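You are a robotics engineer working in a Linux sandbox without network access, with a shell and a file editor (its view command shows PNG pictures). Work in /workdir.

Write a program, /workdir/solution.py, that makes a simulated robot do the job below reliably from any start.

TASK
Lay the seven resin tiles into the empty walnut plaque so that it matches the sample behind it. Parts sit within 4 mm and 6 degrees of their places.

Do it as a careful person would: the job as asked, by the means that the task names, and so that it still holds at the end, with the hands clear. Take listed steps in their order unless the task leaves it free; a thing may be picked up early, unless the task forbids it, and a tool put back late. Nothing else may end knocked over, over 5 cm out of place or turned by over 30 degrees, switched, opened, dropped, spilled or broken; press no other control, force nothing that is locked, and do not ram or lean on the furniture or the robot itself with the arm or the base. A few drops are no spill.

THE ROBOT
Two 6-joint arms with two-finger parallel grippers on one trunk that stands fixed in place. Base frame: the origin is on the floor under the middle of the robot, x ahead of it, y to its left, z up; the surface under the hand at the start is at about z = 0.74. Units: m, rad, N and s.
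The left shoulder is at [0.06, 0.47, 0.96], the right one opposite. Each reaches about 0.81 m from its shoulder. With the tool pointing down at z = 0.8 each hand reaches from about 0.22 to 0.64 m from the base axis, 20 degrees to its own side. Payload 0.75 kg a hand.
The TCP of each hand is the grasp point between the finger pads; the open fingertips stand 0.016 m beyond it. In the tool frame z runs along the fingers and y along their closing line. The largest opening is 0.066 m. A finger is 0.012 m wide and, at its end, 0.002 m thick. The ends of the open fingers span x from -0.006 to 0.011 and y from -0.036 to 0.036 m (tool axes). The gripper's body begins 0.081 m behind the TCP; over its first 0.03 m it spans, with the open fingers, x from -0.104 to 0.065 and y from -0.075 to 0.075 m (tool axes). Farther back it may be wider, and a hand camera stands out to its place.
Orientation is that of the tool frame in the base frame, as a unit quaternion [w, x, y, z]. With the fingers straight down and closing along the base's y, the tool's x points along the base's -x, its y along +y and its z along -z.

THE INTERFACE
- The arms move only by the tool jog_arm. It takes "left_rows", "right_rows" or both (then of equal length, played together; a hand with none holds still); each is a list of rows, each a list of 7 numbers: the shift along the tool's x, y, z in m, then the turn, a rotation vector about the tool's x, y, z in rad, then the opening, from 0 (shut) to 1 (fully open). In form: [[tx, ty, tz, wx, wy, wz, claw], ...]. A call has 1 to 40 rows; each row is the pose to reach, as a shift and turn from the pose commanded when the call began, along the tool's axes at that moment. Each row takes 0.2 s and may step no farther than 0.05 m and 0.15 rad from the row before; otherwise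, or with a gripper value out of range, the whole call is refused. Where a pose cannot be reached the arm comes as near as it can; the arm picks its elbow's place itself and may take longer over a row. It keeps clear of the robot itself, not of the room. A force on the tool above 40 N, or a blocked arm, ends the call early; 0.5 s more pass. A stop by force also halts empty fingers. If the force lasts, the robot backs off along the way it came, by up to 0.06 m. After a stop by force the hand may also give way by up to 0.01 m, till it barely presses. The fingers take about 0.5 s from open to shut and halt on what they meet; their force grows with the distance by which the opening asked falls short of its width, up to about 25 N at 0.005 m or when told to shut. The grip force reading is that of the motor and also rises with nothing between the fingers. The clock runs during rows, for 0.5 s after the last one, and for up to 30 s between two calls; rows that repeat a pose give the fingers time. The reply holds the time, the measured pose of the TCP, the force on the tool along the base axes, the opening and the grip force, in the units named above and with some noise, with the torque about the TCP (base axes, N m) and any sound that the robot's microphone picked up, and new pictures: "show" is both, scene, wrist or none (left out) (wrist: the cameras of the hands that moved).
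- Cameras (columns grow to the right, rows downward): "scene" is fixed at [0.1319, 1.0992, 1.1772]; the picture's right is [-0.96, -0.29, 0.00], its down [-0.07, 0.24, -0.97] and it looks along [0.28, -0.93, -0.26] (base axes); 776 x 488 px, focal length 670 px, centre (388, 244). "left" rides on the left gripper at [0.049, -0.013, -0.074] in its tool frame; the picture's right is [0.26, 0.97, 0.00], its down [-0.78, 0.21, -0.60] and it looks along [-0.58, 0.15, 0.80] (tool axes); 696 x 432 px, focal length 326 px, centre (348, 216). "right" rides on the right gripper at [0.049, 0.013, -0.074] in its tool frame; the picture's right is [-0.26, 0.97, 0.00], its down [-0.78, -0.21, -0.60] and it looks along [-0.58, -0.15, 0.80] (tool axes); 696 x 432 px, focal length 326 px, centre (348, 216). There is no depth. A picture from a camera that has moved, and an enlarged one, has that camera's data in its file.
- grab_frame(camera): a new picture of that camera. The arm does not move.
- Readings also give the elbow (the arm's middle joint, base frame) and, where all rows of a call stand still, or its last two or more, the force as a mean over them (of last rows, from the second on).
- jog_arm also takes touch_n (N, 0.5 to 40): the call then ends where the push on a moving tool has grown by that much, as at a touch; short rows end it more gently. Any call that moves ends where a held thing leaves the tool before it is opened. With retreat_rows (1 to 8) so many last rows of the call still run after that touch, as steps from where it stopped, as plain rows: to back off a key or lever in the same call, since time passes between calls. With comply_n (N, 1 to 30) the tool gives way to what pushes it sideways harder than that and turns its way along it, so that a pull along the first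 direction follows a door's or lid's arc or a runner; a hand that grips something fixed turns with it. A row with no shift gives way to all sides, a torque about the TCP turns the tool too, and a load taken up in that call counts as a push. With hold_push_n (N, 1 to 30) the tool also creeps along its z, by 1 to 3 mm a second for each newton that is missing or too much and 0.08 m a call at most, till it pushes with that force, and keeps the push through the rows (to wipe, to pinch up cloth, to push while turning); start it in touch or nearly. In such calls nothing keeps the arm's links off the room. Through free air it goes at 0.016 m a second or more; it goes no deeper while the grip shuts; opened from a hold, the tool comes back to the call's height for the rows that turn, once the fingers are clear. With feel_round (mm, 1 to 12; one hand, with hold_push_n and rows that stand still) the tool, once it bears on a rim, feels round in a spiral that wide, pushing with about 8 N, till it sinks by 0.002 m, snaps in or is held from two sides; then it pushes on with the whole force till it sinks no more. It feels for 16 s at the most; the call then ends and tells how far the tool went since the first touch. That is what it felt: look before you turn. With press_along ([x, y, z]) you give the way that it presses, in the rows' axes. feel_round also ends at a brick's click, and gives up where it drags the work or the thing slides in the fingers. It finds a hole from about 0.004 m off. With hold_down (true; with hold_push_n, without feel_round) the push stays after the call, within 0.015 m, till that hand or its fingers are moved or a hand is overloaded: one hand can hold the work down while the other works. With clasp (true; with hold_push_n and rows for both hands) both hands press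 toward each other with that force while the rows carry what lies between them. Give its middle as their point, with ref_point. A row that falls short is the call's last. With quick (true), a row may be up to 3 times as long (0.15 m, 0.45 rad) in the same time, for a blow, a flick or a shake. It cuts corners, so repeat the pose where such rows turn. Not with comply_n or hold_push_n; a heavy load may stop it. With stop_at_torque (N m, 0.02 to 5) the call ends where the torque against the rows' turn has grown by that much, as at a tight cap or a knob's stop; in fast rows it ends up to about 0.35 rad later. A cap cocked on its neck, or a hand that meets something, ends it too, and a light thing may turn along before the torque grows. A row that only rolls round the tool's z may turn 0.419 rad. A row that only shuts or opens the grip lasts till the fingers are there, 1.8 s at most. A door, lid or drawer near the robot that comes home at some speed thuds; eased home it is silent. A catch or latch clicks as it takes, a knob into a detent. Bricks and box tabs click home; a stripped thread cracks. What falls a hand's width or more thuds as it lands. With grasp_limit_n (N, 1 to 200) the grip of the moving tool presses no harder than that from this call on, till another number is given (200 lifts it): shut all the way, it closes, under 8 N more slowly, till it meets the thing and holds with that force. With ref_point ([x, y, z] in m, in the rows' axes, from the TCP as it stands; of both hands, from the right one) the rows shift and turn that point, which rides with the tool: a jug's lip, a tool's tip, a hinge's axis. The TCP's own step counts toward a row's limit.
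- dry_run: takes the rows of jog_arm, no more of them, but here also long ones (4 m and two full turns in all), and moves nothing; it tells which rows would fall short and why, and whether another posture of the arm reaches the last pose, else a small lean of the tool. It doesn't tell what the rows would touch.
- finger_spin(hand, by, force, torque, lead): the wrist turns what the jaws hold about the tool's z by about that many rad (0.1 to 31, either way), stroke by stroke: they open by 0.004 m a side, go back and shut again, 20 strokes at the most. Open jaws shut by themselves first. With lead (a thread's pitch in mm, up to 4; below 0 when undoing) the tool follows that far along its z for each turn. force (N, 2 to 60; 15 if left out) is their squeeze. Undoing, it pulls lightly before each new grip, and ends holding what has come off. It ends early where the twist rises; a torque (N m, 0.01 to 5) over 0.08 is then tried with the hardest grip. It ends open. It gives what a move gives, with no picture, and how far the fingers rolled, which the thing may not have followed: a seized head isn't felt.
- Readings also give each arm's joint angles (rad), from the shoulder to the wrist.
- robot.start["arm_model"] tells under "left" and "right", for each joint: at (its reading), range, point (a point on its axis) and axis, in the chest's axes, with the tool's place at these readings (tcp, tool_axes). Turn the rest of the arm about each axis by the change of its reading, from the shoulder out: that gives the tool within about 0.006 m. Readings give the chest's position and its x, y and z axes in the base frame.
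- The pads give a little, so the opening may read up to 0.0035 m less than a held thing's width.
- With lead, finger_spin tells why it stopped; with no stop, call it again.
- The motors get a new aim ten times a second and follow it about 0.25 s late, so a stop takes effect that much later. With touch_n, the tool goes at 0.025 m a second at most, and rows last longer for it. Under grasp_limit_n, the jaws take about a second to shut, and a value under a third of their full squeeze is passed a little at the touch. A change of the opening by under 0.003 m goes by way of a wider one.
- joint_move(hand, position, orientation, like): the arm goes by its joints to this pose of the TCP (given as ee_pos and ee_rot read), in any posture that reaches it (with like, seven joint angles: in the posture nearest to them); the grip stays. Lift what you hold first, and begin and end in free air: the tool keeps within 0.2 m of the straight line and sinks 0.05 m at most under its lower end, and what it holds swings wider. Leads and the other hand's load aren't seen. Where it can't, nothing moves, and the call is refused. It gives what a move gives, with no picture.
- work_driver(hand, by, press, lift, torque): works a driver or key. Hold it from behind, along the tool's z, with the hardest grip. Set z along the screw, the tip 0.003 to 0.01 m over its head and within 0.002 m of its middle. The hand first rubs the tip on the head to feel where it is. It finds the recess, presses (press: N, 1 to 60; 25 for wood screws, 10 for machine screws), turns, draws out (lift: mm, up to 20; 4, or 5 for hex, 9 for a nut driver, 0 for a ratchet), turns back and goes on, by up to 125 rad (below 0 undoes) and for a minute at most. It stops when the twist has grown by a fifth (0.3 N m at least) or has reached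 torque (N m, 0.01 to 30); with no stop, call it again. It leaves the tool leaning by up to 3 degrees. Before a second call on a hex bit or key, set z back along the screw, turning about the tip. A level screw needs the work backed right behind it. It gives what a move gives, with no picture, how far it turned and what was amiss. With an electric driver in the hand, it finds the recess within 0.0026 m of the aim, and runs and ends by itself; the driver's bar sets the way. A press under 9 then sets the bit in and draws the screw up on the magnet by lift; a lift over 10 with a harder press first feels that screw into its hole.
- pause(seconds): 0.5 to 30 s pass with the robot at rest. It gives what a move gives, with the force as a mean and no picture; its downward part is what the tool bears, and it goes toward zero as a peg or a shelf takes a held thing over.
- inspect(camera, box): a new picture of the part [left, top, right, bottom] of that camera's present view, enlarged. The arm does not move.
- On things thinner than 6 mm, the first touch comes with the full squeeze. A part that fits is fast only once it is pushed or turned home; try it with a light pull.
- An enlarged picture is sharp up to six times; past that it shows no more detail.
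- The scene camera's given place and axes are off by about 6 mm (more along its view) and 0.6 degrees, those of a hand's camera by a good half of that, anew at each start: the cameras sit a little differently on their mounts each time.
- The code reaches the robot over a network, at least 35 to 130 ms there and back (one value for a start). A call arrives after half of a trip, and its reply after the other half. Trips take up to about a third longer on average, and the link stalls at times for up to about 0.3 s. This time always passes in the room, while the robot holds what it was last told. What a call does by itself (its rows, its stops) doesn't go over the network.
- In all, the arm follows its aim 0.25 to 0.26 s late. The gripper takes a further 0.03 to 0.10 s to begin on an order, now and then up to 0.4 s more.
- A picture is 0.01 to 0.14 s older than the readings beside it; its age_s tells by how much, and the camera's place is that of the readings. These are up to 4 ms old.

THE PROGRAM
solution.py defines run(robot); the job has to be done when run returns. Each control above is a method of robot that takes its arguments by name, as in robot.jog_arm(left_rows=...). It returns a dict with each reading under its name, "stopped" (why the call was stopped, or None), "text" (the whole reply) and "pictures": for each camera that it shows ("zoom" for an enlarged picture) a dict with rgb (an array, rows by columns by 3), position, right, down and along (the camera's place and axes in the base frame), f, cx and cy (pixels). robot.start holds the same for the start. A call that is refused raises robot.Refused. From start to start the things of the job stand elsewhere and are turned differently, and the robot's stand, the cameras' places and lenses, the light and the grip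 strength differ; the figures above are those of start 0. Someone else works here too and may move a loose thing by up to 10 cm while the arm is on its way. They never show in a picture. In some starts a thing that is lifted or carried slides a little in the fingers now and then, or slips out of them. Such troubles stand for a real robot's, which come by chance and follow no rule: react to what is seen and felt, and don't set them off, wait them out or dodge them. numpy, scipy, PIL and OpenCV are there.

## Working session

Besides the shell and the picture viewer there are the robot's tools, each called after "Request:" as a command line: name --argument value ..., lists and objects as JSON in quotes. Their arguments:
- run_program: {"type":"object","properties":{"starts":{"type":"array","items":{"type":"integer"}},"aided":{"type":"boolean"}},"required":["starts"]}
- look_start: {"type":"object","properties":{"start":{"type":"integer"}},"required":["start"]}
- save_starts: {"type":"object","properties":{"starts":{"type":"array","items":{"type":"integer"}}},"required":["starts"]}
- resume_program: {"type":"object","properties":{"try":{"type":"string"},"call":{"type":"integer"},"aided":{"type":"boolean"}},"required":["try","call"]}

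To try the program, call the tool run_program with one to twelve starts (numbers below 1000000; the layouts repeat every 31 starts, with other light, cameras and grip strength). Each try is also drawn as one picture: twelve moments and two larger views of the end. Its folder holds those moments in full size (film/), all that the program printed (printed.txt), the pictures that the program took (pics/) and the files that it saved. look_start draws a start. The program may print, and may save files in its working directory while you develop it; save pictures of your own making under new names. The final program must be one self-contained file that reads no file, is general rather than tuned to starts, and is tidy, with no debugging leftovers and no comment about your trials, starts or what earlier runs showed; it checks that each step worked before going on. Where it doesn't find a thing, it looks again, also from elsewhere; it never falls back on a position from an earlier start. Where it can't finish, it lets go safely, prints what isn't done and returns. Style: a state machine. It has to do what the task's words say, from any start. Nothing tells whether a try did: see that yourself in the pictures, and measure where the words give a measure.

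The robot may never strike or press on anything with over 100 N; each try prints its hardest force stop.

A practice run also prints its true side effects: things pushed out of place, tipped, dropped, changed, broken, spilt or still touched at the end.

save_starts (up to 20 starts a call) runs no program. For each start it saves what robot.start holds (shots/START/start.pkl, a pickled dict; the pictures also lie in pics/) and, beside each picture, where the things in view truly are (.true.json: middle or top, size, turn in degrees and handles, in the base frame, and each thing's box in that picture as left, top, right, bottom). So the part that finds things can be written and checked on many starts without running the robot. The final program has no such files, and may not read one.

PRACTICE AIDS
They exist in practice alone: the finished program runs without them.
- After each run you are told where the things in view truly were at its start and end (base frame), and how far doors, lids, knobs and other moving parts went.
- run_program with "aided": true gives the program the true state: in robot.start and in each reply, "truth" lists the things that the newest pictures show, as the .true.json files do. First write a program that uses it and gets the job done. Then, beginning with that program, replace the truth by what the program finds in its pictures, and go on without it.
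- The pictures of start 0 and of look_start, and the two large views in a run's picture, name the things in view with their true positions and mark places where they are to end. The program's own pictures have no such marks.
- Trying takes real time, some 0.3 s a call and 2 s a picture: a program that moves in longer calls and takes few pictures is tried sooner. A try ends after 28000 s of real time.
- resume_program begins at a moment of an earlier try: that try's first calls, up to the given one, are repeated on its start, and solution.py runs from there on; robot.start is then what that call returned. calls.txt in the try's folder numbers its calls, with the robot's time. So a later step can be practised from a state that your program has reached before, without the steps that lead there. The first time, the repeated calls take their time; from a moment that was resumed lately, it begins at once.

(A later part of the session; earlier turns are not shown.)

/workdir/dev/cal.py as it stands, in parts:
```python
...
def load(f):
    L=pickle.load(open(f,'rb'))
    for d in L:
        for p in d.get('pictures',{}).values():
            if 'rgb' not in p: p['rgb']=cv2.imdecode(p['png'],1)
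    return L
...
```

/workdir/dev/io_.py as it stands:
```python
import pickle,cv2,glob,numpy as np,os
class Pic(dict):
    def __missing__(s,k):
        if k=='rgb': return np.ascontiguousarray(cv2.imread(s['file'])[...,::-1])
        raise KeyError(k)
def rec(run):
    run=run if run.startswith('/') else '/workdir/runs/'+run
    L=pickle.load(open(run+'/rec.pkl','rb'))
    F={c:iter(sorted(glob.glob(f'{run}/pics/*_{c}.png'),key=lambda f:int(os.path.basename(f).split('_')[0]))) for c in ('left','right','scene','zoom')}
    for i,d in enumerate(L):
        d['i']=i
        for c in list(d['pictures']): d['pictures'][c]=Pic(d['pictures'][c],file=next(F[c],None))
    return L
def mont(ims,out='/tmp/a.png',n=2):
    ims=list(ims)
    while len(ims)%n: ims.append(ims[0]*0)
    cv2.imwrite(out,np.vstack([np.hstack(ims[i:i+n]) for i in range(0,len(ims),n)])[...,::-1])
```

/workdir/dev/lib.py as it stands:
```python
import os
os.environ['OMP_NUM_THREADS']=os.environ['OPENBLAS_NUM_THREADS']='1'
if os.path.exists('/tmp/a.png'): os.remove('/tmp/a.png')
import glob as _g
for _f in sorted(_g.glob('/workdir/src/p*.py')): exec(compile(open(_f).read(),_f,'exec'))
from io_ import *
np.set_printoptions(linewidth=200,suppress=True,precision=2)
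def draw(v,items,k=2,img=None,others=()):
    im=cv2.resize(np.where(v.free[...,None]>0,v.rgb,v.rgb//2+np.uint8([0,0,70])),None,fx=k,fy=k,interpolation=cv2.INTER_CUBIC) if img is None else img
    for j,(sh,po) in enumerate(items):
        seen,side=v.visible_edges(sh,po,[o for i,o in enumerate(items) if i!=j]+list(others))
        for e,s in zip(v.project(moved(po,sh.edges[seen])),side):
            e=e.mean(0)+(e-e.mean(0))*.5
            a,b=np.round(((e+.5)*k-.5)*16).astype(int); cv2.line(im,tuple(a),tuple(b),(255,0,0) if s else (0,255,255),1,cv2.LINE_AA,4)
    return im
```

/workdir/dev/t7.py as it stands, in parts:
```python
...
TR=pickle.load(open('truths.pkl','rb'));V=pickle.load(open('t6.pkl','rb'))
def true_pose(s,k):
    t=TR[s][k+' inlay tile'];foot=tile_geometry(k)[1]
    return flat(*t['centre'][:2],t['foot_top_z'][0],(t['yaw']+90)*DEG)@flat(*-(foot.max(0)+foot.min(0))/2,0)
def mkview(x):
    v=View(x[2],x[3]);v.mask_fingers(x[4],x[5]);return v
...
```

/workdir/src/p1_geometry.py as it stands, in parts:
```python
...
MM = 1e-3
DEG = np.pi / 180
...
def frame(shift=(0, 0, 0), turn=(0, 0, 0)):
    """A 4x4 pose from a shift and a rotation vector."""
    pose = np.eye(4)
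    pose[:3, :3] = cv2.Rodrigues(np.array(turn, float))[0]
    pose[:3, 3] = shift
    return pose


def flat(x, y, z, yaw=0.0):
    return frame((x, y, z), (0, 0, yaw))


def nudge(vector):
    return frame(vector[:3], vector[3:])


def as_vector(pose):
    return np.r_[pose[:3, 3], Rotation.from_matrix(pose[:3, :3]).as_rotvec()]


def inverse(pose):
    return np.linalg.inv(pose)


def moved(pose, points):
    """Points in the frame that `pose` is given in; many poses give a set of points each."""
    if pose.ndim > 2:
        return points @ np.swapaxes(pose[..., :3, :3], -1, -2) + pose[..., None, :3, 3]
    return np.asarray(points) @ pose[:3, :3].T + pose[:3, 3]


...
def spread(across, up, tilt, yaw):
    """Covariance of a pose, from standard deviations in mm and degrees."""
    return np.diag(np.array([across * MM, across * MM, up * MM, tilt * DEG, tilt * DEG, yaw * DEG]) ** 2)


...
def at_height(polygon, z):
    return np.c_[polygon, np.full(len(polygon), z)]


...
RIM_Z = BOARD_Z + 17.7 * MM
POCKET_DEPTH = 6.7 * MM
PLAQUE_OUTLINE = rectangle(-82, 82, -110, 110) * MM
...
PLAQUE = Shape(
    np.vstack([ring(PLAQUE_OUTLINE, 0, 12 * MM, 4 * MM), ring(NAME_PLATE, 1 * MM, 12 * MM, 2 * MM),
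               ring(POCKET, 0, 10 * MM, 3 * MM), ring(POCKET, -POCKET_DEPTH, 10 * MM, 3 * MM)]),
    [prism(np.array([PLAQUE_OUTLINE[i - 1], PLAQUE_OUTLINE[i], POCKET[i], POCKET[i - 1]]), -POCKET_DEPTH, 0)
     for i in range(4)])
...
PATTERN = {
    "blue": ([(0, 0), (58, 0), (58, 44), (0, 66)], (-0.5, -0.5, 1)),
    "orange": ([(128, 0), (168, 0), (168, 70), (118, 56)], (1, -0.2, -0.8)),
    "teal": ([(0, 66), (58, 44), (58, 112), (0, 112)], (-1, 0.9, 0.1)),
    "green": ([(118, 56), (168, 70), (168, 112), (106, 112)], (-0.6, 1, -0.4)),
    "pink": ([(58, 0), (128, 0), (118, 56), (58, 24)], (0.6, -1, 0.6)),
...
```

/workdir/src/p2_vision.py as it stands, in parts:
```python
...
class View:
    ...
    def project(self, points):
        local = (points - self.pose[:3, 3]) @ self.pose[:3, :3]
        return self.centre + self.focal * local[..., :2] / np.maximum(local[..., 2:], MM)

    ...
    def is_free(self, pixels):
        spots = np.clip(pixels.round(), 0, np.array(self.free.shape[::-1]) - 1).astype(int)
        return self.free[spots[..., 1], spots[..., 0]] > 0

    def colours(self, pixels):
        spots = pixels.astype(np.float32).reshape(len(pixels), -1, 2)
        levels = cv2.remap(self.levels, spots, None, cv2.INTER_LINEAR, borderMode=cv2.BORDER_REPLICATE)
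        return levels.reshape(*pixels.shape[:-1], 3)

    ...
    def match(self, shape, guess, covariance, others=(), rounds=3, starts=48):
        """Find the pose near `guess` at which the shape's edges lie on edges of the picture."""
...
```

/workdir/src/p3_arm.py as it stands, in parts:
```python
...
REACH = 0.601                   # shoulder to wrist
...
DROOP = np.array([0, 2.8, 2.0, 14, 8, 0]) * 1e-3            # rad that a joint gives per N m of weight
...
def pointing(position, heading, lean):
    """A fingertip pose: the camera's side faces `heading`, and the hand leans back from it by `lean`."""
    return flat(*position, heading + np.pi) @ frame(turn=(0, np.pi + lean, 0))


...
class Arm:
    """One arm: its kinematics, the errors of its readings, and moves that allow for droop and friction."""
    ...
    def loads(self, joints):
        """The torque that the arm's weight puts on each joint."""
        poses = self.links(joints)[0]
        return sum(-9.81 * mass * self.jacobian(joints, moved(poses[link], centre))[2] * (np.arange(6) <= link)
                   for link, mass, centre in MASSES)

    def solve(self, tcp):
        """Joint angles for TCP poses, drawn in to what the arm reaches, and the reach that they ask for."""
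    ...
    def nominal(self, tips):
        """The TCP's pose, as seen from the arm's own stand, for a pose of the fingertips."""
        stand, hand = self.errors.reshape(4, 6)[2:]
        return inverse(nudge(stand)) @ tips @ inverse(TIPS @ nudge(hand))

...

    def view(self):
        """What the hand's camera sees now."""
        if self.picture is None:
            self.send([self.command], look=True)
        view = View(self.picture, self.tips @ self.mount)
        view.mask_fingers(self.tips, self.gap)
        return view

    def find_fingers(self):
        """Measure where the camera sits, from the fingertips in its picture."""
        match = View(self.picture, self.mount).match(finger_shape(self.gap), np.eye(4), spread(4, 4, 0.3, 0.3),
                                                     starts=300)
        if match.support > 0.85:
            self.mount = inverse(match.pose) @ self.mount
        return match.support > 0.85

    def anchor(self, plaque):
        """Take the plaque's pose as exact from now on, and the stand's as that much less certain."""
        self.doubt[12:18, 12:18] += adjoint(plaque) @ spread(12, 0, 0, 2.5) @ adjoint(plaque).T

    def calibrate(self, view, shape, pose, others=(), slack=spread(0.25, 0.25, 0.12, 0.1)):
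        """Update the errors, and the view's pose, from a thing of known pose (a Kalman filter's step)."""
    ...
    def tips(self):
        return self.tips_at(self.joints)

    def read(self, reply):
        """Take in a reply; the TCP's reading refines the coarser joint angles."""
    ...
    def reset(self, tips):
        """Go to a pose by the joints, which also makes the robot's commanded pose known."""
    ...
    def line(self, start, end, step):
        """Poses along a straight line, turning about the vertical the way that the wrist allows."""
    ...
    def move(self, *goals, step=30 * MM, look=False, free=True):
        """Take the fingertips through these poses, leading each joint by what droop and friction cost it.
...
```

View /tmp/a.png

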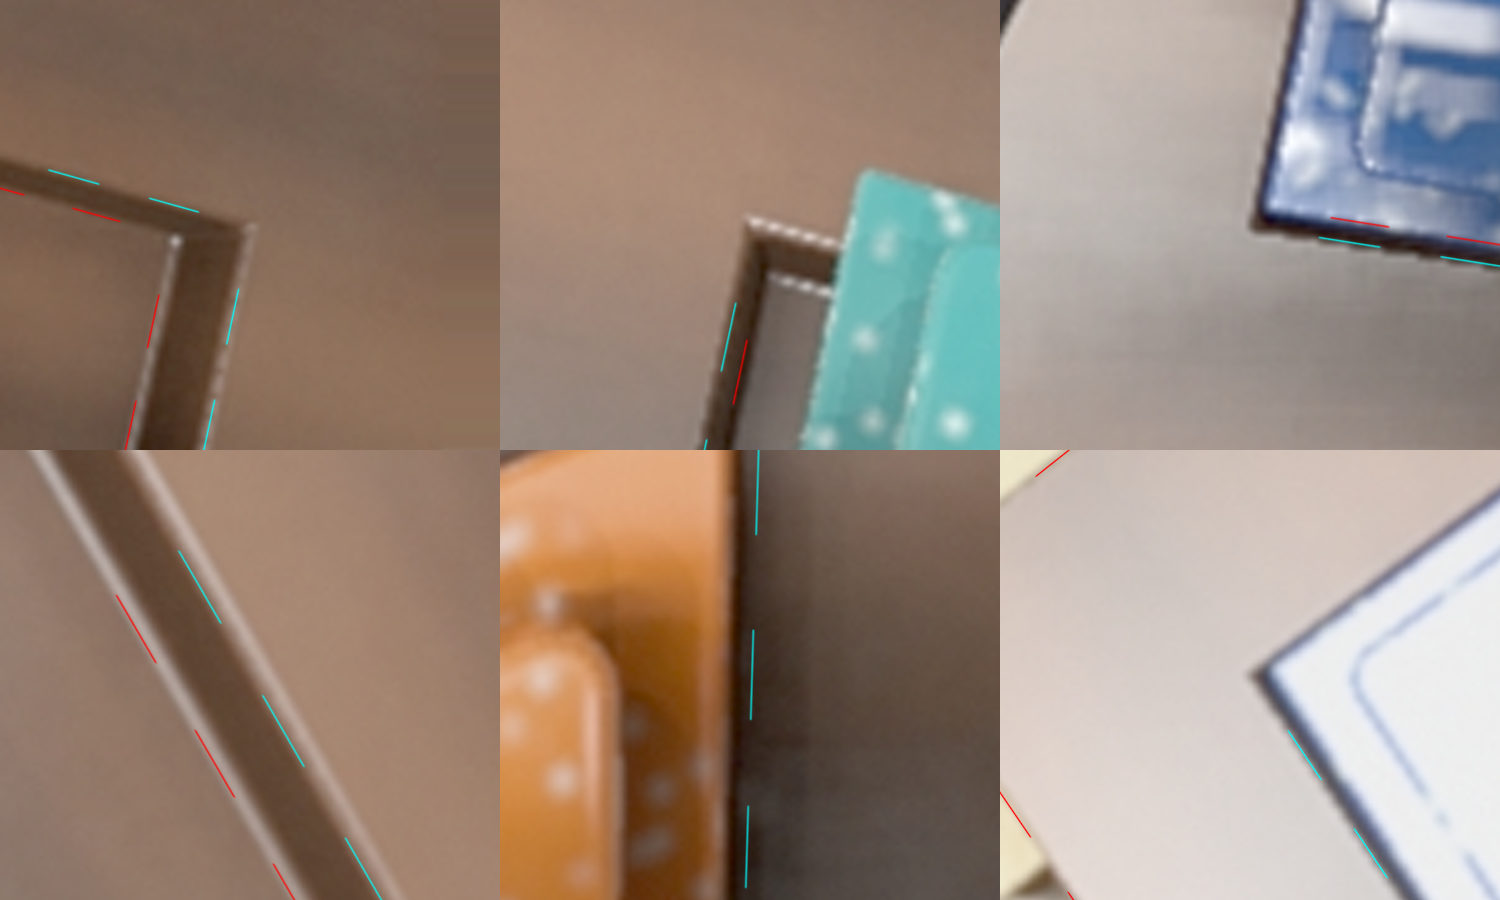

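```bash
cd /workdir/dev && cat > u6.py <<'E'
from lib import *
from types import SimpleNamespace as NS
import sys
np.set_printoptions(precision=1)
L=rec(sys.argv[1]);sd=sys.argv[2];a=Arm(NS(start=L[0]),sd);lo,hi=map(int,sys.argv[3:5])
cmd=None;last=None
for d in L[1:hi+1]:
    ar=d['args']
    if d['call']=='joint_move' and ar['hand']==sd: cmd=frame(ar['position'],Rotation.from_quat(np.roll(ar['orientation'],-1)).as_rotvec())
    if sd+'_rows' in ar: cmd=cmd@nudge(ar[sd+'_rows'][-1][:6])
    a.read(d)
    if d['i']>=lo and last is not None:
        qc=a.solve(cmd)[0]
        print(d['i'],'tips',a.tips[:3,3]*1e3,'tool d',(inverse(last[1])@a.tips)[:3,3]*1e3,'dq',(a.joints-last[0])*1e3,'lag',(qc+DROOP*a.loads(a.joints)-a.joints)*1e3,'gap',round(a.gap*1e3,1),d[sd+'_ft_force'])
    last=a.joints,a.tips
E
python u6.py 011_start0 left 108 119 | tr -s ' ';python u6.py 011_start0 right 34 46 | tr -s ' '
```

```text
108 tips [565.5 52.9 795.8] tool d [ 61. -247.2 24.3] dq [ 336.3 209.3 -537. -20.5 508. -226.5] lag [-0.2 8.1 5.3 5.5 -7.1 -9.5] gap 43.0 [-12.4, 15.1, 2.3]
109 tips [568.8 49.3 784.3] tool d [-3.6 4.6 11.1] dq [ 0.1 29.1 -13.3 13.5 -29.9 -21.8] lag [ -5.6 14.5 -3.8 9.6 -4.3 -10. ] gap 43.0 [-7.6, 10.4, 2.5]
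110 tips [569.1 50.3 778.2] tool d [-3.3 -0.6 5.2] dq [ -2.4 8.7 8.8 22.7 -12.1 -21.2] lag [-6. 15.9 2. 0.1 3.2 -0.3] gap 43.0 [-0.9, 2.5, 2.7]
111 tips [567.6 51.7 776.1] tool d [-2.4 -1.2 1. ] dq [-0.2 1.1 2.4 -3.3 5.4 11.6] lag [ 1. 16.7 -12.9 -4.6 6.3 5.4] gap 43.0 [-2.8, 2.5, 0.6]
112 tips [567.5 51.8 776.7] tool d [ 0.3 -0.1 -0.5] dq [-0.1 1. -4.6 -2.1 5.5 -4.9] lag [ 3. 16.9 -13.2 -4.3 2.4 -1.2] gap 43.0 [-8.0, 9.9, 2.8]
113 tips [568.8 50.8 778.4] tool d [ 2. 0.8 -0.7] dq [ 0. 3. -10.6 0.1 3.8 1. ] lag [ 4.6 14.3 -4.1 -3.7 -6.4 8.1] gap 43.0 [-13.7, 15.0, 3.1]
114 tips [569. 51.2 769.9] tool d [-4.7 0.3 7.1] dq [ 1.1 12. 5.9 7.3 -18. -6.8] lag [ 0.4 15.5 3.2 -1.9 -4.2 -2.2] gap 43.0 [-9.5, 10.6, 4.1]
115 tips [568.9 53.4 769.4] tool d [-0.4 -2.1 0.5] dq [ 4.2 -19.2 41.5 6.6 -31.3 -3.4] lag [ 12.9 -12.3 4.4 -1.3 0.8 -3.3] gap 43.0 [13.7, -16.7, -5.8]
116 tips [569.4 53.9 769.5] tool d [ 0.4 -0.5 0.3] dq [ 0.6 0.1 0.2 1.8 -0.2 -8.4] lag [12.3 19.2 0.5 -4.9 3.8 2.8] gap 43.0 [-10.2, 11.0, 4.9]
117 tips [570.1 55.2 769.6] tool d [ 0.7 -1.3 0.5] dq [ 2.2 -0.4 0.2 -0.1 1.4 1.6] lag [10.1 19.5 0.3 -4.8 2.4 1.2] gap 50.9 [-10.6, 11.7, 5.9]
118 tips [560. 54.5 784.8] tool d [ 0.6 -0.5 -18.3] dq [-15. -60.6 71.1 12.3 -2.8 -22.9] lag [ -4.6 -13.9 6.1 -1.9 -1.8 -1.8] gap 50.8 [14.5, -15.9, -4.6]
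119 tips [544.6 54.7 806.4] tool d [ 0.1 -2. -26.4] dq [-20.3 -83.2 90.4 7. 4.4 -23.6] lag [-4.6 -8.7 1. 1. 1.4 -3.8] gap 65.8 [12.3, -14.3, -4.5]
34 tips [499.8 55. 796.2] tool d [-0.1 0. 0.1] dq [-0.1 0.2 -0. -0. -0.1 -0. ] lag [-4. 16.7 -4.7 -0.2 3. -0.9] gap 43.7 [-5.8, -4.8, 2.5]
35 tips [503.8 52.6 780.7] tool d [-8.4 3.9 13.2] dq [-10.9 40.8 -31.2 18.2 3.7 -7.6] lag [-9.3 17.4 -8.5 7.9 -0.2 -4.8] gap 43.7 [-12.1, -11.7, 2.8]
36 tips [506.6 51.3 778.8] tool d [-1.2 3. 1.6] dq [ -9.7 6.6 -3.5 25. -3.4 -16.9] lag [-5.3 18.7 -9.6 -0.2 -0.3 2.5] gap 43.7 [-12.6, -13.2, 3.1]
37 tips [507.3 52.3 778.9] tool d [1.1 0.3 0.5] dq [ 1.3 1.8 -2.5 -3.4 -5. 1.5] lag [ 6.6 18.3 -8.1 -3.8 7.1 11.5] gap 43.7 [-0.3, -1.3, 2.8]
38 tips [504.2 51. 776.7] tool d [-3.2 -2.5 0.7] dq [ 2.9 -0.2 2.4 -7. 12.3 11.9] lag [ 5.2 4.7 -0.2 1.1 -0.8 3.5] gap 43.7 [-2.8, -4.1, -1.5]
39 tips [506.2 53.6 781.1] tool d [ 5. 0.9 -2.3] dq [ -1.8 0.2 -10.1 11.1 -2.4 -7.1] lag [-4.9 11. 0. -4.9 -5.1 0.4] gap 43.7 [-11.7, -9.9, 2.7]
40 tips [506.4 51.6 777.2] tool d [-3.6 1. 2.5] dq [ 0.5 0.5 10.3 -11. -8.6 3.9] lag [6.1 4.5 3.6 0.5 0.4 2.1] gap 43.7 [7.1, 7.0, -0.9]
41 tips [507.2 52.6 771.3] tool d [-1.8 0.2 5.7] dq [ -0.3 16.7 -12.5 3.9 -5.3 -2. ] lag [ 2.3 15.2 5.9 4.1 -4.1 -7.8] gap 43.7 [-12.5, -14.8, 4.6]
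42 tips [505.5 54.1 770.9] tool d [ 0.5 -2.2 0.7] dq [ 5.2 -2.9 7.7 -6. -8.6 9.3] lag [13.6 10.9 3.4 0.9 1.9 4.1] gap 43.7 [-3.6, -5.9, 2.3]
43 tips [505.1 55.5 770.8] tool d [ 0.9 -0.8 0.6] dq [ 2. 1. -0.2 0. -4.9 -0. ] lag [11.7 24.4 -5.7 3.7 4.1 -2.1] gap 43.7 [-7.5, -9.4, 6.6]
44 tips [505.7 55.9 771.1] tool d [0.7 0.4 0.1] dq [ 0.1 0.3 -0.1 -0.2 -4.2 -0.1] lag [11.6 24.1 -5.6 3.8 8.4 -1.9] gap 51.6 [6.9, 8.4, -0.5]
45 tips [502.2 47.8 785.8] tool d [ -0.2 0.1 -17.2] dq [ -5.9 -71.3 92.5 10.9 -18.6 -14. ] lag [ -4.4 -13.9 3.8 -2.3 0.2 -1.3] gap 51.6 [14.0, 15.0, -5.5]
46 tips [498.1 36.9 808.2] tool d [ 1.2 0.7 -25.2] dq [ -8.1 -91. 105. 10.3 -16.4 -15.9] lag [ -4.1 -12.8 3.2 -3. 4.7 -0.7] gap 65.5 [12.3, 14.2, -4.4]
```

```bash
cd /workdir && python - <<'E'
p=open('src/p3_arm.py').read()
a=p.index('    def view')
p=p[:a]+'''    def vantage(self, point, turn=0.0, lean=15 * DEG, distance=0.27):
        """A pose from which the camera sees a point between the open fingers; `turn` is from straight outward."""
        way = point - self.shoulder
        heading = np.arctan2(way[1], way[0]) + np.pi + self.sign * turn
        sight = self.mount[:3, 3] + distance * np.array([-0.66, 0.12 * self.sign, 0.74])
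        for lean in np.linspace(lean, -20 * DEG if np.cos(turn) > 0 else 45 * DEG, 8):
            pose = pointing(point, heading, lean) @ frame(-sight)
            if self.solve(self.nominal(pose))[1] < REACH - 10 * MM:
                break
        return pose

'''+p[a:]
open('src/p3_arm.py','w').write(p)
p=open('src/p1_geometry.py').read()
p=p.replace("POCKET_DEPTH = 6.7 * MM","POCKET_DEPTH = 6.3 * MM\nSEAT_DEPTH = 4.8 * MM           # how far below the rim a tile's underside lies")
open('src/p1_geometry.py','w').write(p)
p=open('src/p4_plan.py').read()
p=p.replace("-POCKET_DEPTH","-SEAT_DEPTH")
open('src/p4_plan.py','w').write(p)
E
cat > dev/job2.py <<'E'


def park_pose(arm):
    return pointing((0.3, 0.42 * arm.sign, 0.96), np.pi, 25 * DEG)


def run(robot):
    arms = [Arm(robot, s) for s in ('left', 'right')]
    c = [t for t in robot.start['truth'] if 'plaque' in t['name']][0]['centre']
    PL = flat(*c[:2], RIM_Z)
    for a in arms: a.reset(park_pose(a))
    for a in arms:
        a.view(); a.find_fingers(); _REC.log[-1]['tag'] = 'park'
        P = PL[:3, 3]
        for tag, g in (('first', a.vantage(np.array([.52, 0, RIM_Z]), distance=.36)),
                       ('p1', a.vantage(P, 25 * DEG)), ('p2', a.vantage(P, 135 * DEG, 30 * DEG, .2)),
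                       ('p3', a.vantage(P, -30 * DEG, -10 * DEG)), ('p4', a.vantage(P, -150 * DEG, 30 * DEG, .2)),
                       ('t1', a.vantage(P + (0, .24 * a.sign, -.01), distance=.3)), ('t2', a.vantage(P + (0, .38 * a.sign, -.01), distance=.3))):
            a.move(g, look=True); _REC.log[-1]['tag'] = tag
        a.move(park_pose(a))
E
cat src/p[1-4]*.py dev/job2.py dev/rec.py > solution.py
```

```text
(no output)
```

Request:
run_program --starts '[1,2,3,4,7,8,13,16,19,24,27,30]' --aided true

```text
start 1: the program ran to its end; ended at 83 s after 28 calls; force stops 0; side effects: none; picture: runs/012_start1/film.png
truly, at the start (base frame, m): green inlay tile middle [0.458, 0.239, 0.758], turned -60.0 degrees; pink inlay tile middle [0.501, 0.337, 0.758], turned -165.0 degrees; orange inlay tile middle [0.57, 0.243, 0.758], turned -25.0 degrees; white inlay tile middle [0.598, 0.333, 0.758], turned -50.0 degrees; teal inlay tile middle [0.468, -0.155, 0.758], turned -170.0 degrees; purple inlay tile middle [0.507, -0.285, 0.758], turned -139.0 degrees; blue inlay tile middle [0.587, -0.168, 0.758], turned -55.0 degrees; empty walnut plaque middle [0.532, 0.04, 0.758], turned -90.0 degrees
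truly, at the end (base frame, m): green inlay tile middle [0.458, 0.239, 0.758], turned -60.0 degrees; pink inlay tile middle [0.501, 0.337, 0.758], turned -165.0 degrees; orange inlay tile middle [0.57, 0.243, 0.758], turned -25.0 degrees; white inlay tile middle [0.598, 0.333, 0.758], turned -50.0 degrees; teal inlay tile middle [0.468, -0.155, 0.758], turned -170.0 degrees; purple inlay tile middle [0.507, -0.285, 0.758], turned -139.0 degrees; blue inlay tile middle [0.587, -0.168, 0.758], turned -55.0 degrees

start 2: the program ran to its end; ended at 83 s after 28 calls; force stops 0; side effects: none; picture: runs/012_start2/film.png
truly, at the start (base frame, m): green inlay tile middle [0.458, 0.189, 0.758], turned -60.0 degrees; pink inlay tile middle [0.486, 0.289, 0.758], turned -165.0 degrees; orange inlay tile middle [0.57, 0.193, 0.758], turned -25.0 degrees; white inlay tile middle [0.599, 0.299, 0.758], turned -149.0 degrees; teal inlay tile middle [0.468, -0.205, 0.758], turned -170.0 degrees; purple inlay tile middle [0.526, -0.379, 0.758], turned 89.0 degrees; blue inlay tile middle [0.601, -0.208, 0.758], turned -28.0 degrees; empty walnut plaque middle [0.532, -0.01, 0.758], turned -90.0 degrees
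truly, at the end (base frame, m): green inlay tile middle [0.458, 0.189, 0.758], turned -60.0 degrees; pink inlay tile middle [0.486, 0.289, 0.758], turned -165.0 degrees; orange inlay tile middle [0.57, 0.193, 0.758], turned -25.0 degrees; white inlay tile middle [0.599, 0.299, 0.758], turned -149.0 degrees; teal inlay tile middle [0.468, -0.205, 0.758], turned -170.0 degrees; purple inlay tile middle [0.526, -0.379, 0.758], turned 89.0 degrees; blue inlay tile middle [0.601, -0.208, 0.758], turned -28.0 degrees

start 3: the program ran to its end; ended at 82 s after 28 calls; force stops 0; side effects: none; picture: runs/012_start3/film.png
truly, at the start (base frame, m): green inlay tile middle [0.458, 0.189, 0.758], turned -60.0 degrees; pink inlay tile middle [0.486, 0.289, 0.758], turned -165.0 degrees; orange inlay tile middle [0.57, 0.193, 0.758], turned -25.0 degrees; white inlay tile middle [0.592, 0.293, 0.758], turned -60.0 degrees; teal inlay tile middle [0.468, -0.205, 0.758], turned -170.0 degrees; purple inlay tile middle [0.531, -0.396, 0.754], turned 11.0 degrees; blue inlay tile middle [0.587, -0.219, 0.758], turned -55.0 degrees; empty walnut plaque middle [0.532, -0.01, 0.758], turned -90.0 degrees; inlay work board middle [0.672, -0.01, 0.748], turned -90.0 degrees
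truly, at the end (base frame, m): green inlay tile middle [0.458, 0.189, 0.758], turned -60.0 degrees; pink inlay tile middle [0.486, 0.289, 0.758], turned -165.0 degrees; orange inlay tile middle [0.57, 0.193, 0.758], turned -25.0 degrees; white inlay tile middle [0.592, 0.293, 0.758], turned -60.0 degrees; teal inlay tile middle [0.468, -0.205, 0.758], turned -170.0 degrees; purple inlay tile middle [0.531, -0.396, 0.754], turned 11.0 degrees; blue inlay tile middle [0.587, -0.219, 0.758], turned -55.0 degrees

start 4: the program ran to its end; ended at 83 s after 28 calls; force stops 0; side effects: none; picture: runs/012_start4/film.png
truly, at the start (base frame, m): green inlay tile middle [0.455, 0.184, 0.758], turned 179.0 degrees; pink inlay tile middle [0.486, 0.289, 0.758], turned -165.0 degrees; orange inlay tile middle [0.57, 0.193, 0.758], turned -25.0 degrees; white inlay tile middle [0.598, 0.283, 0.758], turned -50.0 degrees; teal inlay tile middle [0.461, -0.204, 0.758], turned 65.0 degrees; purple inlay tile middle [0.511, -0.383, 0.757], turned 92.0 degrees; blue inlay tile middle [0.587, -0.219, 0.758], turned -55.0 degrees; empty walnut plaque middle [0.532, -0.01, 0.758], turned -90.0 degrees; inlay work board middle [0.672, -0.01, 0.748], turned -90.0 degrees
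truly, at the end (base frame, m): green inlay tile middle [0.455, 0.184, 0.758], turned 179.0 degrees; pink inlay tile middle [0.486, 0.289, 0.758], turned -165.0 degrees; orange inlay tile middle [0.57, 0.193, 0.758], turned -25.0 degrees; white inlay tile middle [0.598, 0.283, 0.758], turned -50.0 degrees; teal inlay tile middle [0.461, -0.204, 0.758], turned 65.0 degrees; purple inlay tile middle [0.511, -0.383, 0.757], turned 92.0 degrees; blue inlay tile middle [0.587, -0.219, 0.758], turned -55.0 degrees

start 7: the program ran to its end; ended at 80 s after 28 calls; force stops 0; side effects: none; picture: runs/012_start7/film.png
truly, at the start (base frame, m): green inlay tile middle [0.458, 0.189, 0.758], turned -60.0 degrees; pink inlay tile middle [0.486, 0.289, 0.758], turned -165.0 degrees; orange inlay tile middle [0.57, 0.193, 0.758], turned -25.0 degrees; white inlay tile middle [0.582, 0.307, 0.758], turned -14.0 degrees; teal inlay tile middle [0.468, -0.205, 0.758], turned -170.0 degrees; purple inlay tile middle [0.503, -0.32, 0.758], turned -40.0 degrees; blue inlay tile middle [0.587, -0.219, 0.758], turned -55.0 degrees; empty walnut plaque middle [0.532, -0.01, 0.758], turned -90.0 degrees
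truly, at the end (base frame, m): green inlay tile middle [0.458, 0.189, 0.758], turned -60.0 degrees; pink inlay tile middle [0.486, 0.289, 0.758], turned -165.0 degrees; orange inlay tile middle [0.57, 0.193, 0.758], turned -25.0 degrees; white inlay tile middle [0.582, 0.307, 0.758], turned -14.0 degrees; teal inlay tile middle [0.468, -0.205, 0.758], turned -170.0 degrees; purple inlay tile middle [0.503, -0.32, 0.758], turned -40.0 degrees; blue inlay tile middle [0.587, -0.219, 0.758], turned -55.0 degrees

start 8: the program ran to its end; ended at 83 s after 28 calls; force stops 0; side effects: none; picture: runs/012_start8/film.png
truly, at the start (base frame, m): green inlay tile middle [0.458, 0.089, 0.758], turned -60.0 degrees; pink inlay tile middle [0.486, 0.189, 0.758], turned -165.0 degrees; orange inlay tile middle [0.559, 0.084, 0.758], turned 137.0 degrees; white inlay tile middle [0.598, 0.183, 0.758], turned -50.0 degrees; teal inlay tile middle [0.468, -0.305, 0.758], turned -170.0 degrees; purple inlay tile middle [0.605, -0.513, 0.749], turned 22.0 degrees; blue inlay tile middle [0.587, -0.319, 0.758], turned -55.0 degrees; empty walnut plaque middle [0.532, -0.11, 0.758], turned -90.0 degrees; inlay work board middle [0.672, -0.11, 0.748], turned -90.0 degrees; finished sample middle [0.772, -0.11, 0.846], turned -90.0 degrees
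truly, at the end (base frame, m): green inlay tile middle [0.458, 0.089, 0.758], turned -60.0 degrees; pink inlay tile middle [0.486, 0.189, 0.758], turned -165.0 degrees; orange inlay tile middle [0.559, 0.084, 0.758], turned 137.0 degrees; white inlay tile middle [0.598, 0.183, 0.758], turned -50.0 degrees; teal inlay tile middle [0.468, -0.305, 0.758], turned -170.0 degrees; purple inlay tile middle [0.605, -0.513, 0.749], turned 22.0 degrees; blue inlay tile middle [0.587, -0.319, 0.758], turned -55.0 degrees; empty walnut plaque middle [0.532, -0.11, 0.758], turned -90.0 degrees

start 13: the program ran to its end; ended at 82 s after 28 calls; force stops 0; side effects: none; picture: runs/012_start13/film.png
truly, at the start (base frame, m): green inlay tile middle [0.468, 0.123, 0.758], turned -96.0 degrees; pink inlay tile middle [0.478, 0.266, 0.758], turned 4.0 degrees; orange inlay tile middle [0.57, 0.143, 0.758], turned -25.0 degrees; white inlay tile middle [0.598, 0.233, 0.758], turned -50.0 degrees; teal inlay tile middle [0.468, -0.255, 0.758], turned -170.0 degrees; purple inlay tile middle [0.42, -0.455, 0.749], turned 180.0 degrees; blue inlay tile middle [0.581, -0.267, 0.758], turned -136.0 degrees; empty walnut plaque middle [0.532, -0.06, 0.758], turned -90.0 degrees
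truly, at the end (base frame, m): green inlay tile middle [0.468, 0.123, 0.758], turned -96.0 degrees; pink inlay tile middle [0.478, 0.266, 0.758], turned 4.0 degrees; orange inlay tile middle [0.57, 0.143, 0.758], turned -25.0 degrees; white inlay tile middle [0.598, 0.233, 0.758], turned -50.0 degrees; teal inlay tile middle [0.468, -0.255, 0.758], turned -170.0 degrees; purple inlay tile middle [0.42, -0.455, 0.749], turned 180.0 degrees

start 16: the program ran to its end; ended at 81 s after 28 calls; force stops 0; side effects: none; picture: runs/012_start16/film.png
truly, at the start (base frame, m): green inlay tile middle [0.458, 0.189, 0.758], turned -60.0 degrees; pink inlay tile middle [0.486, 0.289, 0.758], turned -165.0 degrees; orange inlay tile middle [0.57, 0.193, 0.758], turned -25.0 degrees; white inlay tile middle [0.598, 0.283, 0.758], turned -50.0 degrees; teal inlay tile middle [0.468, -0.205, 0.758], turned -170.0 degrees; purple inlay tile middle [0.512, -0.387, 0.757], turned 119.0 degrees; blue inlay tile middle [0.587, -0.218, 0.758], turned -55.0 degrees; empty walnut plaque middle [0.532, -0.01, 0.758], turned -90.0 degrees; inlay work board middle [0.672, -0.01, 0.748], turned -90.0 degrees
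truly, at the end (base frame, m): green inlay tile middle [0.458, 0.189, 0.758], turned -60.0 degrees; pink inlay tile middle [0.486, 0.289, 0.758], turned -165.0 degrees; orange inlay tile middle [0.57, 0.193, 0.758], turned -25.0 degrees; white inlay tile middle [0.598, 0.283, 0.758], turned -50.0 degrees; teal inlay tile middle [0.468, -0.205, 0.758], turned -170.0 degrees; purple inlay tile middle [0.512, -0.387, 0.757], turned 119.0 degrees; blue inlay tile middle [0.587, -0.218, 0.758], turned -55.0 degrees

start 19: the program ran to its end; ended at 82 s after 28 calls; force stops 0; side effects: none; picture: runs/012_start19/film.png
truly, at the start (base frame, m): green inlay tile middle [0.458, 0.239, 0.758], turned -60.0 degrees; pink inlay tile middle [0.486, 0.339, 0.758], turned -165.0 degrees; orange inlay tile middle [0.57, 0.228, 0.758], turned -40.0 degrees; white inlay tile middle [0.585, 0.356, 0.758], turned 53.0 degrees; teal inlay tile middle [0.468, -0.155, 0.758], turned -170.0 degrees; purple inlay tile middle [0.504, -0.31, 0.758], turned -171.0 degrees; blue inlay tile middle [0.587, -0.169, 0.758], turned -55.0 degrees; empty walnut plaque middle [0.532, 0.04, 0.758], turned -90.0 degrees; inlay work board middle [0.672, 0.04, 0.748], turned -90.0 degrees; finished sample middle [0.772, 0.04, 0.846], turned -90.0 degrees
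truly, at the end (base frame, m): green inlay tile middle [0.458, 0.239, 0.758], turned -60.0 degrees; pink inlay tile middle [0.486, 0.339, 0.758], turned -165.0 degrees; orange inlay tile middle [0.57, 0.228, 0.758], turned -40.0 degrees; white inlay tile middle [0.585, 0.356, 0.758], turned 53.0 degrees; teal inlay tile middle [0.468, -0.155, 0.758], turned -170.0 degrees; purple inlay tile middle [0.504, -0.31, 0.758], turned -171.0 degrees; blue inlay tile middle [0.587, -0.169, 0.758], turned -55.0 degrees

start 24: the program ran to its end; ended at 83 s after 28 calls; force stops 0; side effects: none; picture: runs/012_start24/film.png
truly, at the start (base frame, m): green inlay tile middle [0.458, 0.189, 0.758], turned -60.0 degrees; pink inlay tile middle [0.486, 0.289, 0.758], turned -165.0 degrees; orange inlay tile middle [0.57, 0.193, 0.758], turned -25.0 degrees; white inlay tile middle [0.598, 0.283, 0.758], turned -50.0 degrees; teal inlay tile middle [0.468, -0.205, 0.758], turned -170.0 degrees; purple inlay tile middle [0.54, -0.412, 0.749], turned -119.0 degrees; blue inlay tile middle [0.579, -0.194, 0.758], turned -150.0 degrees; empty walnut plaque middle [0.532, -0.01, 0.758], turned -90.0 degrees
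truly, at the end (base frame, m): green inlay tile middle [0.458, 0.189, 0.758], turned -60.0 degrees; pink inlay tile middle [0.486, 0.289, 0.758], turned -165.0 degrees; orange inlay tile middle [0.57, 0.193, 0.758], turned -25.0 degrees; white inlay tile middle [0.598, 0.283, 0.758], turned -50.0 degrees; teal inlay tile middle [0.468, -0.205, 0.758], turned -170.0 degrees; purple inlay tile middle [0.54, -0.412, 0.749], turned -119.0 degrees; blue inlay tile middle [0.579, -0.194, 0.758], turned -150.0 degrees

start 27: the program ran to its end; ended at 82 s after 28 calls; force stops 0; side effects: none; picture: runs/012_start27/film.png
truly, at the start (base frame, m): green inlay tile middle [0.447, 0.195, 0.758], turned 30.0 degrees; pink inlay tile middle [0.486, 0.289, 0.758], turned -165.0 degrees; orange inlay tile middle [0.57, 0.193, 0.758], turned -25.0 degrees; white inlay tile middle [0.598, 0.283, 0.758], turned -50.0 degrees; teal inlay tile middle [0.468, -0.205, 0.758], turned -170.0 degrees; purple inlay tile middle [0.503, -0.32, 0.758], turned -40.0 degrees; blue inlay tile middle [0.567, -0.218, 0.758], turned 120.0 degrees; empty walnut plaque middle [0.532, -0.01, 0.758], turned -90.0 degrees
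truly, at the end (base frame, m): green inlay tile middle [0.447, 0.195, 0.758], turned 30.0 degrees; pink inlay tile middle [0.486, 0.289, 0.758], turned -165.0 degrees; orange inlay tile middle [0.57, 0.193, 0.758], turned -25.0 degrees; white inlay tile middle [0.598, 0.283, 0.758], turned -50.0 degrees; teal inlay tile middle [0.468, -0.205, 0.758], turned -170.0 degrees; purple inlay tile middle [0.503, -0.32, 0.758], turned -40.0 degrees; blue inlay tile middle [0.567, -0.218, 0.758], turned 120.0 degrees

start 30: the program ran to its end; ended at 83 s after 28 calls; force stops 0; side effects: none; picture: runs/012_start30/film.png
truly, at the start (base frame, m): green inlay tile middle [0.458, 0.089, 0.758], turned -60.0 degrees; pink inlay tile middle [0.486, 0.189, 0.758], turned -165.0 degrees; orange inlay tile middle [0.57, 0.093, 0.758], turned -25.0 degrees; white inlay tile middle [0.598, 0.183, 0.758], turned -50.0 degrees; teal inlay tile middle [0.468, -0.305, 0.758], turned -170.0 degrees; purple inlay tile middle [0.489, -0.451, 0.758], turned -112.0 degrees; blue inlay tile middle [0.587, -0.319, 0.758], turned -55.0 degrees; empty walnut plaque middle [0.532, -0.11, 0.758], turned -90.0 degrees
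truly, at the end (base frame, m): green inlay tile middle [0.458, 0.089, 0.758], turned -60.0 degrees; pink inlay tile middle [0.486, 0.189, 0.758], turned -165.0 degrees; orange inlay tile middle [0.57, 0.093, 0.758], turned -25.0 degrees; white inlay tile middle [0.598, 0.183, 0.758], turned -50.0 degrees; teal inlay tile middle [0.468, -0.305, 0.758], turned -170.0 degrees; purple inlay tile middle [0.489, -0.451, 0.758], turned -112.0 degrees; blue inlay tile middle [0.587, -0.319, 0.758], turned -55.0 degrees; empty walnut plaque middle [0.532, -0.11, 0.758], turned -90.0 degrees
```

```bash
cd /workdir/dev && cat > u7.py <<'E'
from lib import *
L=rec('012_start8');ims=[]
for d in L:
    if d.get('tag'):
        for sd,p in d['pictures'].items(): ims.append(cv2.resize(p['rgb'],None,fx=.5,fy=.5,interpolation=cv2.INTER_AREA))
mont(ims,n=4)
E
python u7.py
```

```text
(no output)
```

View /tmp/a.png

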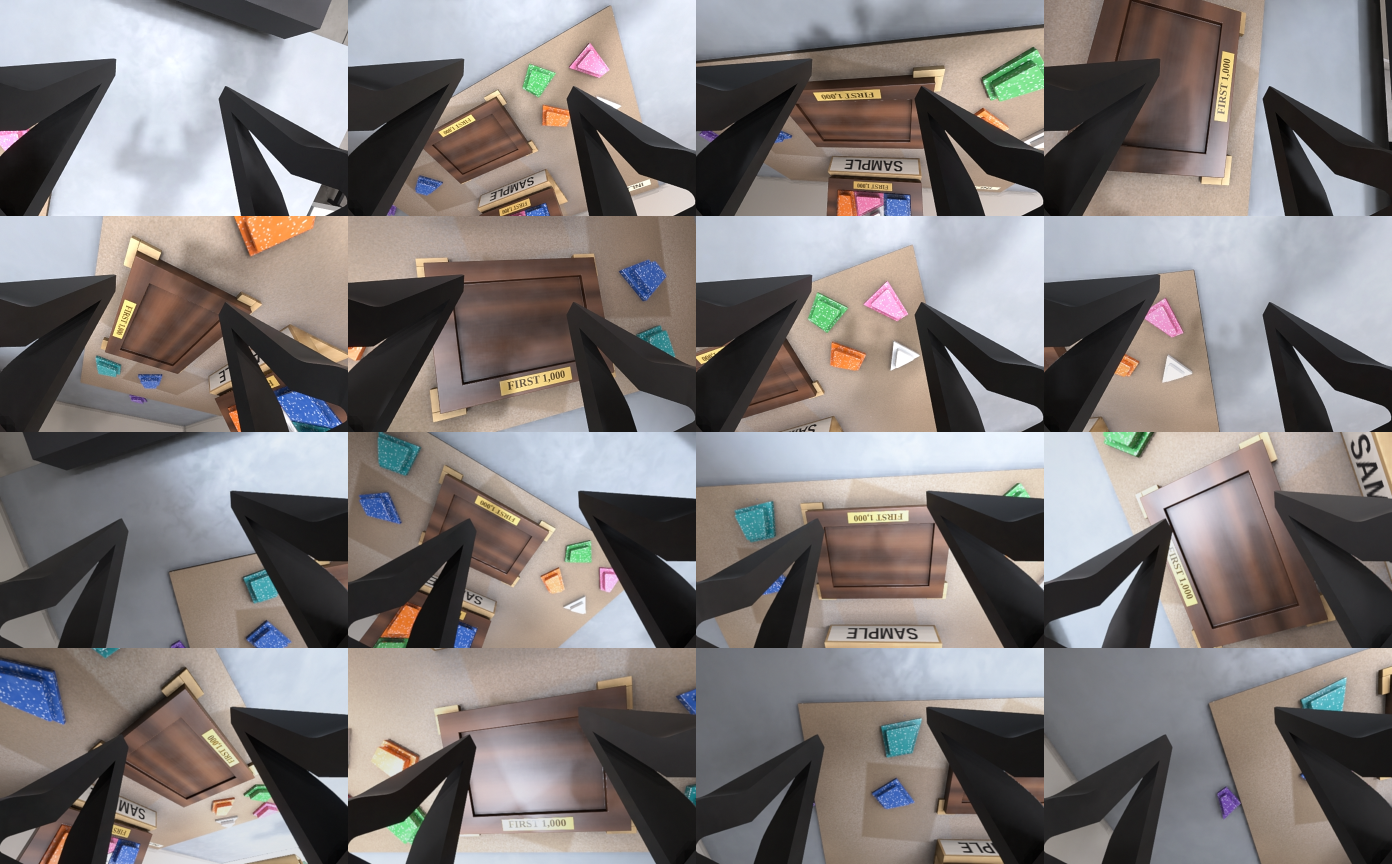

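```bash
cd /workdir/dev && cat > u8.py <<'E'
from lib import *
from types import SimpleNamespace as NS
import time
np.set_printoptions(precision=1)
out={}
for s in (1,2,3,4,7,8,13,16,19,24,27,30):
    L=rec(f'012_start{s}');c=[t for t in L[0]['truth'] if 'plaque' in t['name']][0]['centre'];PL=flat(*c[:2],RIM_Z);out[s]=[]
    for sd in('left','right'):
        a=Arm(NS(start=L[0]),sd);D={d['tag']:d for d in L if d.get('tag') and sd in d['pictures']}
        a.read(D['park']);f=a.find_fingers();a.read(D['first']);v=a.view();t0=time.time()
        M=[v.match(PLAQUE,flat(x,y,RIM_Z),spread(14,8,2.5,5),starts=100) for x in np.arange(.45,.62,.04) for y in np.arange(-.2,.21,.04)]
        M.sort(key=lambda m:-m.support*m.pieces/(m.pieces+20));b=M[0]
        far=[m for m in M if np.linalg.norm(m.pose[:3,3]-b.pose[:3,3])>.01]
        print(s,sd[0],f,round(time.time()-t0,1),b.pieces,round(b.support,2),'n',len(M)-len(far),'next',far[0].pieces,round(far[0].support,2),as_vector(inverse(PL)@b.pose)*[1e3,1e3,1e3,57,57,57],end=' ')
        a.anchor(PL);I=[]
        for k in list(D)[1:]:
            a.read(D[k]);v=a.view();cp=v.pose;ok=a.calibrate(v,PLAQUE,PL)
            I.append(np.linalg.norm(as_vector(inverse(PL)@v.pose@inverse(cp)@PL)[:3])*1e3 if ok else -1)
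            out[s].append((k,sd,a.picture,v.pose,v.pose@inverse(a.mount),a.gap,ok,D['park']['pictures'][sd]))
        print(np.array(I))
pickle.dump(out,open('u8.pkl','wb'))
E
python u8.py | tr -s ' '
```

```text
1 l True 2.3 103 0.9 n 4 next 85 0.69 [ 8. 0.5 3. -0. -1.7 1.4] [ 8.6 0.8 4.1 0.7 0.3 0.3 -1. ]
1 r True 2.2 125 0.8 n 3 next 113 0.67 [ 5.7 -6.9 -3.5 -3. -1.7 1.7] [ 9.6 1.1 1.6 0.6 0.3 0.7 -1. ]
2 l True 2.3 137 0.89 n 5 next 130 0.67 [-1.4 0.4 2.5 -2.3 1.5 3.5] [ 3. 2.4 3.6 0.6 0.3 0.2 -1. ]
2 r True 2.3 130 0.84 n 4 next 133 0.66 [ 3.4 -9.7 -1.2 -0.3 0.4 -2.9] [10.3 2. 2.2 0.7 0.4 0.5 -1. ]
3 l True 2.5 124 0.87 n 5 next 132 0.64 [22.1 13.7 4.9 3. -4.5 2.8] [26.5 4.8 1.3 1.4 1.1 0.1 -1. ]
3 r True 2.4 140 0.87 n 5 next 138 0.66 [-4.1 19. 4.9 2.7 -0.4 0.7] [20.1 1.2 1.4 1.2 0.6 0.5 -1. ]
4 l True 2.5 139 0.84 n 4 next 131 0.64 [-14.3 -8.3 -4.4 -0.2 2.2 -4.3] [17.1 5.2 0.9 1.6 0.6 0.9 -1. ]
4 r True 2.3 119 0.84 n 4 next 128 0.66 [ 15.2 -11.8 2.3 -1.2 -2.5 -4.7] [19.3 3.8 2.3 2. 0.5 0.8 -1. ]
7 l True 2.4 141 0.86 n 5 next 139 0.61 [-5.8 -2.8 -2.8 -0.9 1.5 -0.2] [ 7.1 1.9 2.1 1.6 0.3 1.1 -1. ]
7 r True 2.4 141 0.81 n 3 next 140 0.64 [-12. 11.8 -0.7 3.1 2.7 -0.2] [16.9 0.5 3.3 1.5 0.8 0.8 -1. ]
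8 l True 2.4 125 0.84 n 4 next 109 0.69 [-0. 0.7 -2.6 1.3 -1.2 -1.7] [ 2.5 3.1 1.6 0.3 1.4 0.5 -1. ]
8 r True 2.4 79 0.79 n 3 next 96 0.62 [ 6.7 0.8 2.7 -1. -1.5 0.7] [ 7.1 0.7 0.6 1.4 0.4 -1. -1. ]
13 l True 2.7 127 0.85 n 4 next 117 0.65 [-12.5 -13.6 3.5 -3.5 2.7 0.5] [18.8 1.7 1.5 1.3 0.6 0.3 -1. ]
13 r True 2.6 100 0.78 n 4 next 100 0.6 [-24.6 16.4 -8. 2.9 5.5 3.8] [30.6 2.6 2.9 2.6 0.7 -1. -1. ]
16 l True 2.6 138 0.92 n 6 next 139 0.58 [-16.8 -19.9 2.8 -2.4 1.6 -4.4] [26.2 4.8 2.2 0.8 0.3 -1. -1. ]
16 r True 2.7 141 0.81 n 4 next 139 0.66 [ 4.1 19.7 7.7 3.9 -1.2 -2.1] [21.6 2.5 1.1 2.5 1.5 0.4 -1. ]
19 l True 2.7 112 0.87 n 3 next 89 0.73 [ 7. -22.7 5.9 -2. -3. -1.6] [24.4 1.9 2.4 0.4 1. 0.7 -1. ]
19 r True 2.7 126 0.8 n 4 next 113 0.66 [-1.7 13.7 4.9 0.8 -1.1 2.1] [14.6 2.1 2.3 0.4 0.7 1.3 -1. ]
24 l True 2.7 141 0.85 n 4 next 139 0.65 [-3.8 -3.4 2.3 -1.7 1.2 1.3] [ 5.6 1.1 1.8 0.9 0.5 0.9 -1. ]
24 r True 2.6 132 0.85 n 3 next 135 0.67 [14.1 5.9 6.1 -0.9 -4.3 0.2] [16.4 0.7 0.8 1.3 0.6 0.6 -1. ]
27 l True 2.6 138 0.86 n 5 next 140 0.64 [ 1.6 10.1 -4.2 2.1 0.3 -0.6] [11. 1.6 3. 1. 0.8 0.7 -1. ]
27 r True 2.6 137 0.89 n 5 next 139 0.66 [-3.9 11.4 4.2 1.4 0.2 1.8] [12.7 0.6 4.3 1.8 0.7 1.5 -1. ]
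30 l True 2.8 111 0.85 n 5 next 89 0.68 [-12.7 -3.2 -2.4 -0.3 1.8 -2.4] [13.3 6.9 2.2 0.8 0.8 0.7 -1. ]
30 r True 2.6 76 0.82 n 2 next 79 0.67 [ 9.3 -9.8 4.7 -1.8 -2.3 -2.3] [14.3 0.9 2.8 2.2 0.6 0.9 -1. ]
```

```bash
cd /workdir/dev && cat > u9.py <<'E'
from t7 import *
U=pickle.load(open('u8.pkl','rb'))
im=np.full((900,1400,3),255,np.uint8)
COL=dict(blue=(0,0,255),orange=(255,128,0),teal=(0,160,160),green=(0,200,0),pink=(255,100,200),purple=(130,0,200),white=(0,0,0),board=(200,170,110),table=(170,170,170),plaque=(110,50,20),plate=(230,230,0))
S={}
for s in U:
    PL=flat(*TR[s]['empty walnut plaque']['centre'][:2],RIM_Z)
    for x in U[s]:
        v=mkview(x);w=np.median(x[7]['rgb'][60:240,260:440].reshape(-1,3),0);w=np.log(w+8);w-=w.mean()
        if x[0]=='first': S.setdefault('cast',[]).append(w)
        g=np.array(list(itertools.product(np.linspace(-1,1,9),repeat=2)))
        P={k:moved(true_pose(s,k),at_height(g*.007,.0165)) for k in PATTERN if k+' inlay tile' in TR[s]}
        P.update(board=moved(PL,at_height(g*.007+(0,.14*(1 if x[1]=='left' else -1)),-.018)),table=moved(PL,at_height(g*.007+(-.15,.2*(1 if x[1]=='left' else -1)),-.027)),plaque=moved(PL,at_height(g*.007,-.005)),plate=moved(PL,at_height(g*.002+(-.07,.04),0)))
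        for k,p in P.items():
            px=v.project(p)
            if not v.is_free(px).all(): continue
            c=np.log(np.median(v.colours(px),0)+8)-w
            a,b=(c[0]-c[1])/2**.5,(c[0]+c[1]-2*c[2])/6**.5
            S.setdefault(k,[]).append((np.degrees(np.arctan2(b,a)),np.hypot(a,b),np.exp(c.mean())-8,*(c-c.mean())))
            cv2.circle(im,(int(700+a*500),int(560-b*450)),3,COL[k],-1)
cv2.line(im,(0,560),(1400,560),(0,0,0));cv2.line(im,(700,0),(700,900),(0,0,0))
for k in S: a=np.array(S[k]);print(k,len(a),np.percentile(a[:,:3],[2,50,98],axis=0).T.round(2).tolist(),np.median(a[:,3:],0))
mont([im],n=1)
E
python u9.py
```

```text
cast 24 [[-0.06, 0.01, 0.09], [-0.02, 0.01, 0.03], [-0.1, -0.02, 0.06]] []
blue 66 [[-117.46, -115.32, -110.51], [0.46, 0.63, 0.7], [59.21, 94.6, 120.07]] [-0.42 -0.04  0.46]
orange 64 [[63.1, 66.17, 90.54], [0.1, 0.41, 1.05], [91.88, 174.13, 220.17]] [ 0.27  0.05 -0.31]
green 46 [[146.93, 153.32, 160.71], [0.36, 0.46, 0.52], [93.36, 134.08, 175.45]] [-0.22  0.37 -0.17]
pink 45 [[-61.37, -1.57, 6.62], [0.1, 0.28, 0.43], [142.13, 201.21, 240.83]] [ 0.2  -0.2   0.01]
white 55 [[-130.83, -88.83, 93.38], [0.01, 0.05, 0.11], [200.47, 246.66, 254.94]] [-0.01 -0.01  0.02]
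board 65 [[58.66, 61.69, 63.74], [0.18, 0.2, 0.23], [75.25, 127.55, 175.64]] [ 0.14  0.   -0.14]
plaque 118 [[29.8, 51.12, 54.23], [0.03, 0.27, 0.39], [40.51, 75.3, 161.46]] [ 0.21 -0.03 -0.17]
plate 108 [[-132.32, 77.42, 106.82], [0.03, 0.32, 0.59], [116.73, 201.24, 254.78]] [ 0.17  0.11 -0.26]
table 61 [[-133.5, -112.69, 54.83], [0.0, 0.02, 0.05], [121.82, 173.67, 221.86]] [-0.01 -0.    0.01]
teal 51 [[-153.04, -149.97, -148.85], [0.51, 0.7, 0.82], [61.95, 95.74, 126.62]] [-0.57  0.28  0.28]
purple 35 [[-59.7, -57.06, -48.12], [0.28, 0.45, 0.5], [54.02, 94.54, 127.92]] [ 0.02 -0.32  0.31]
```

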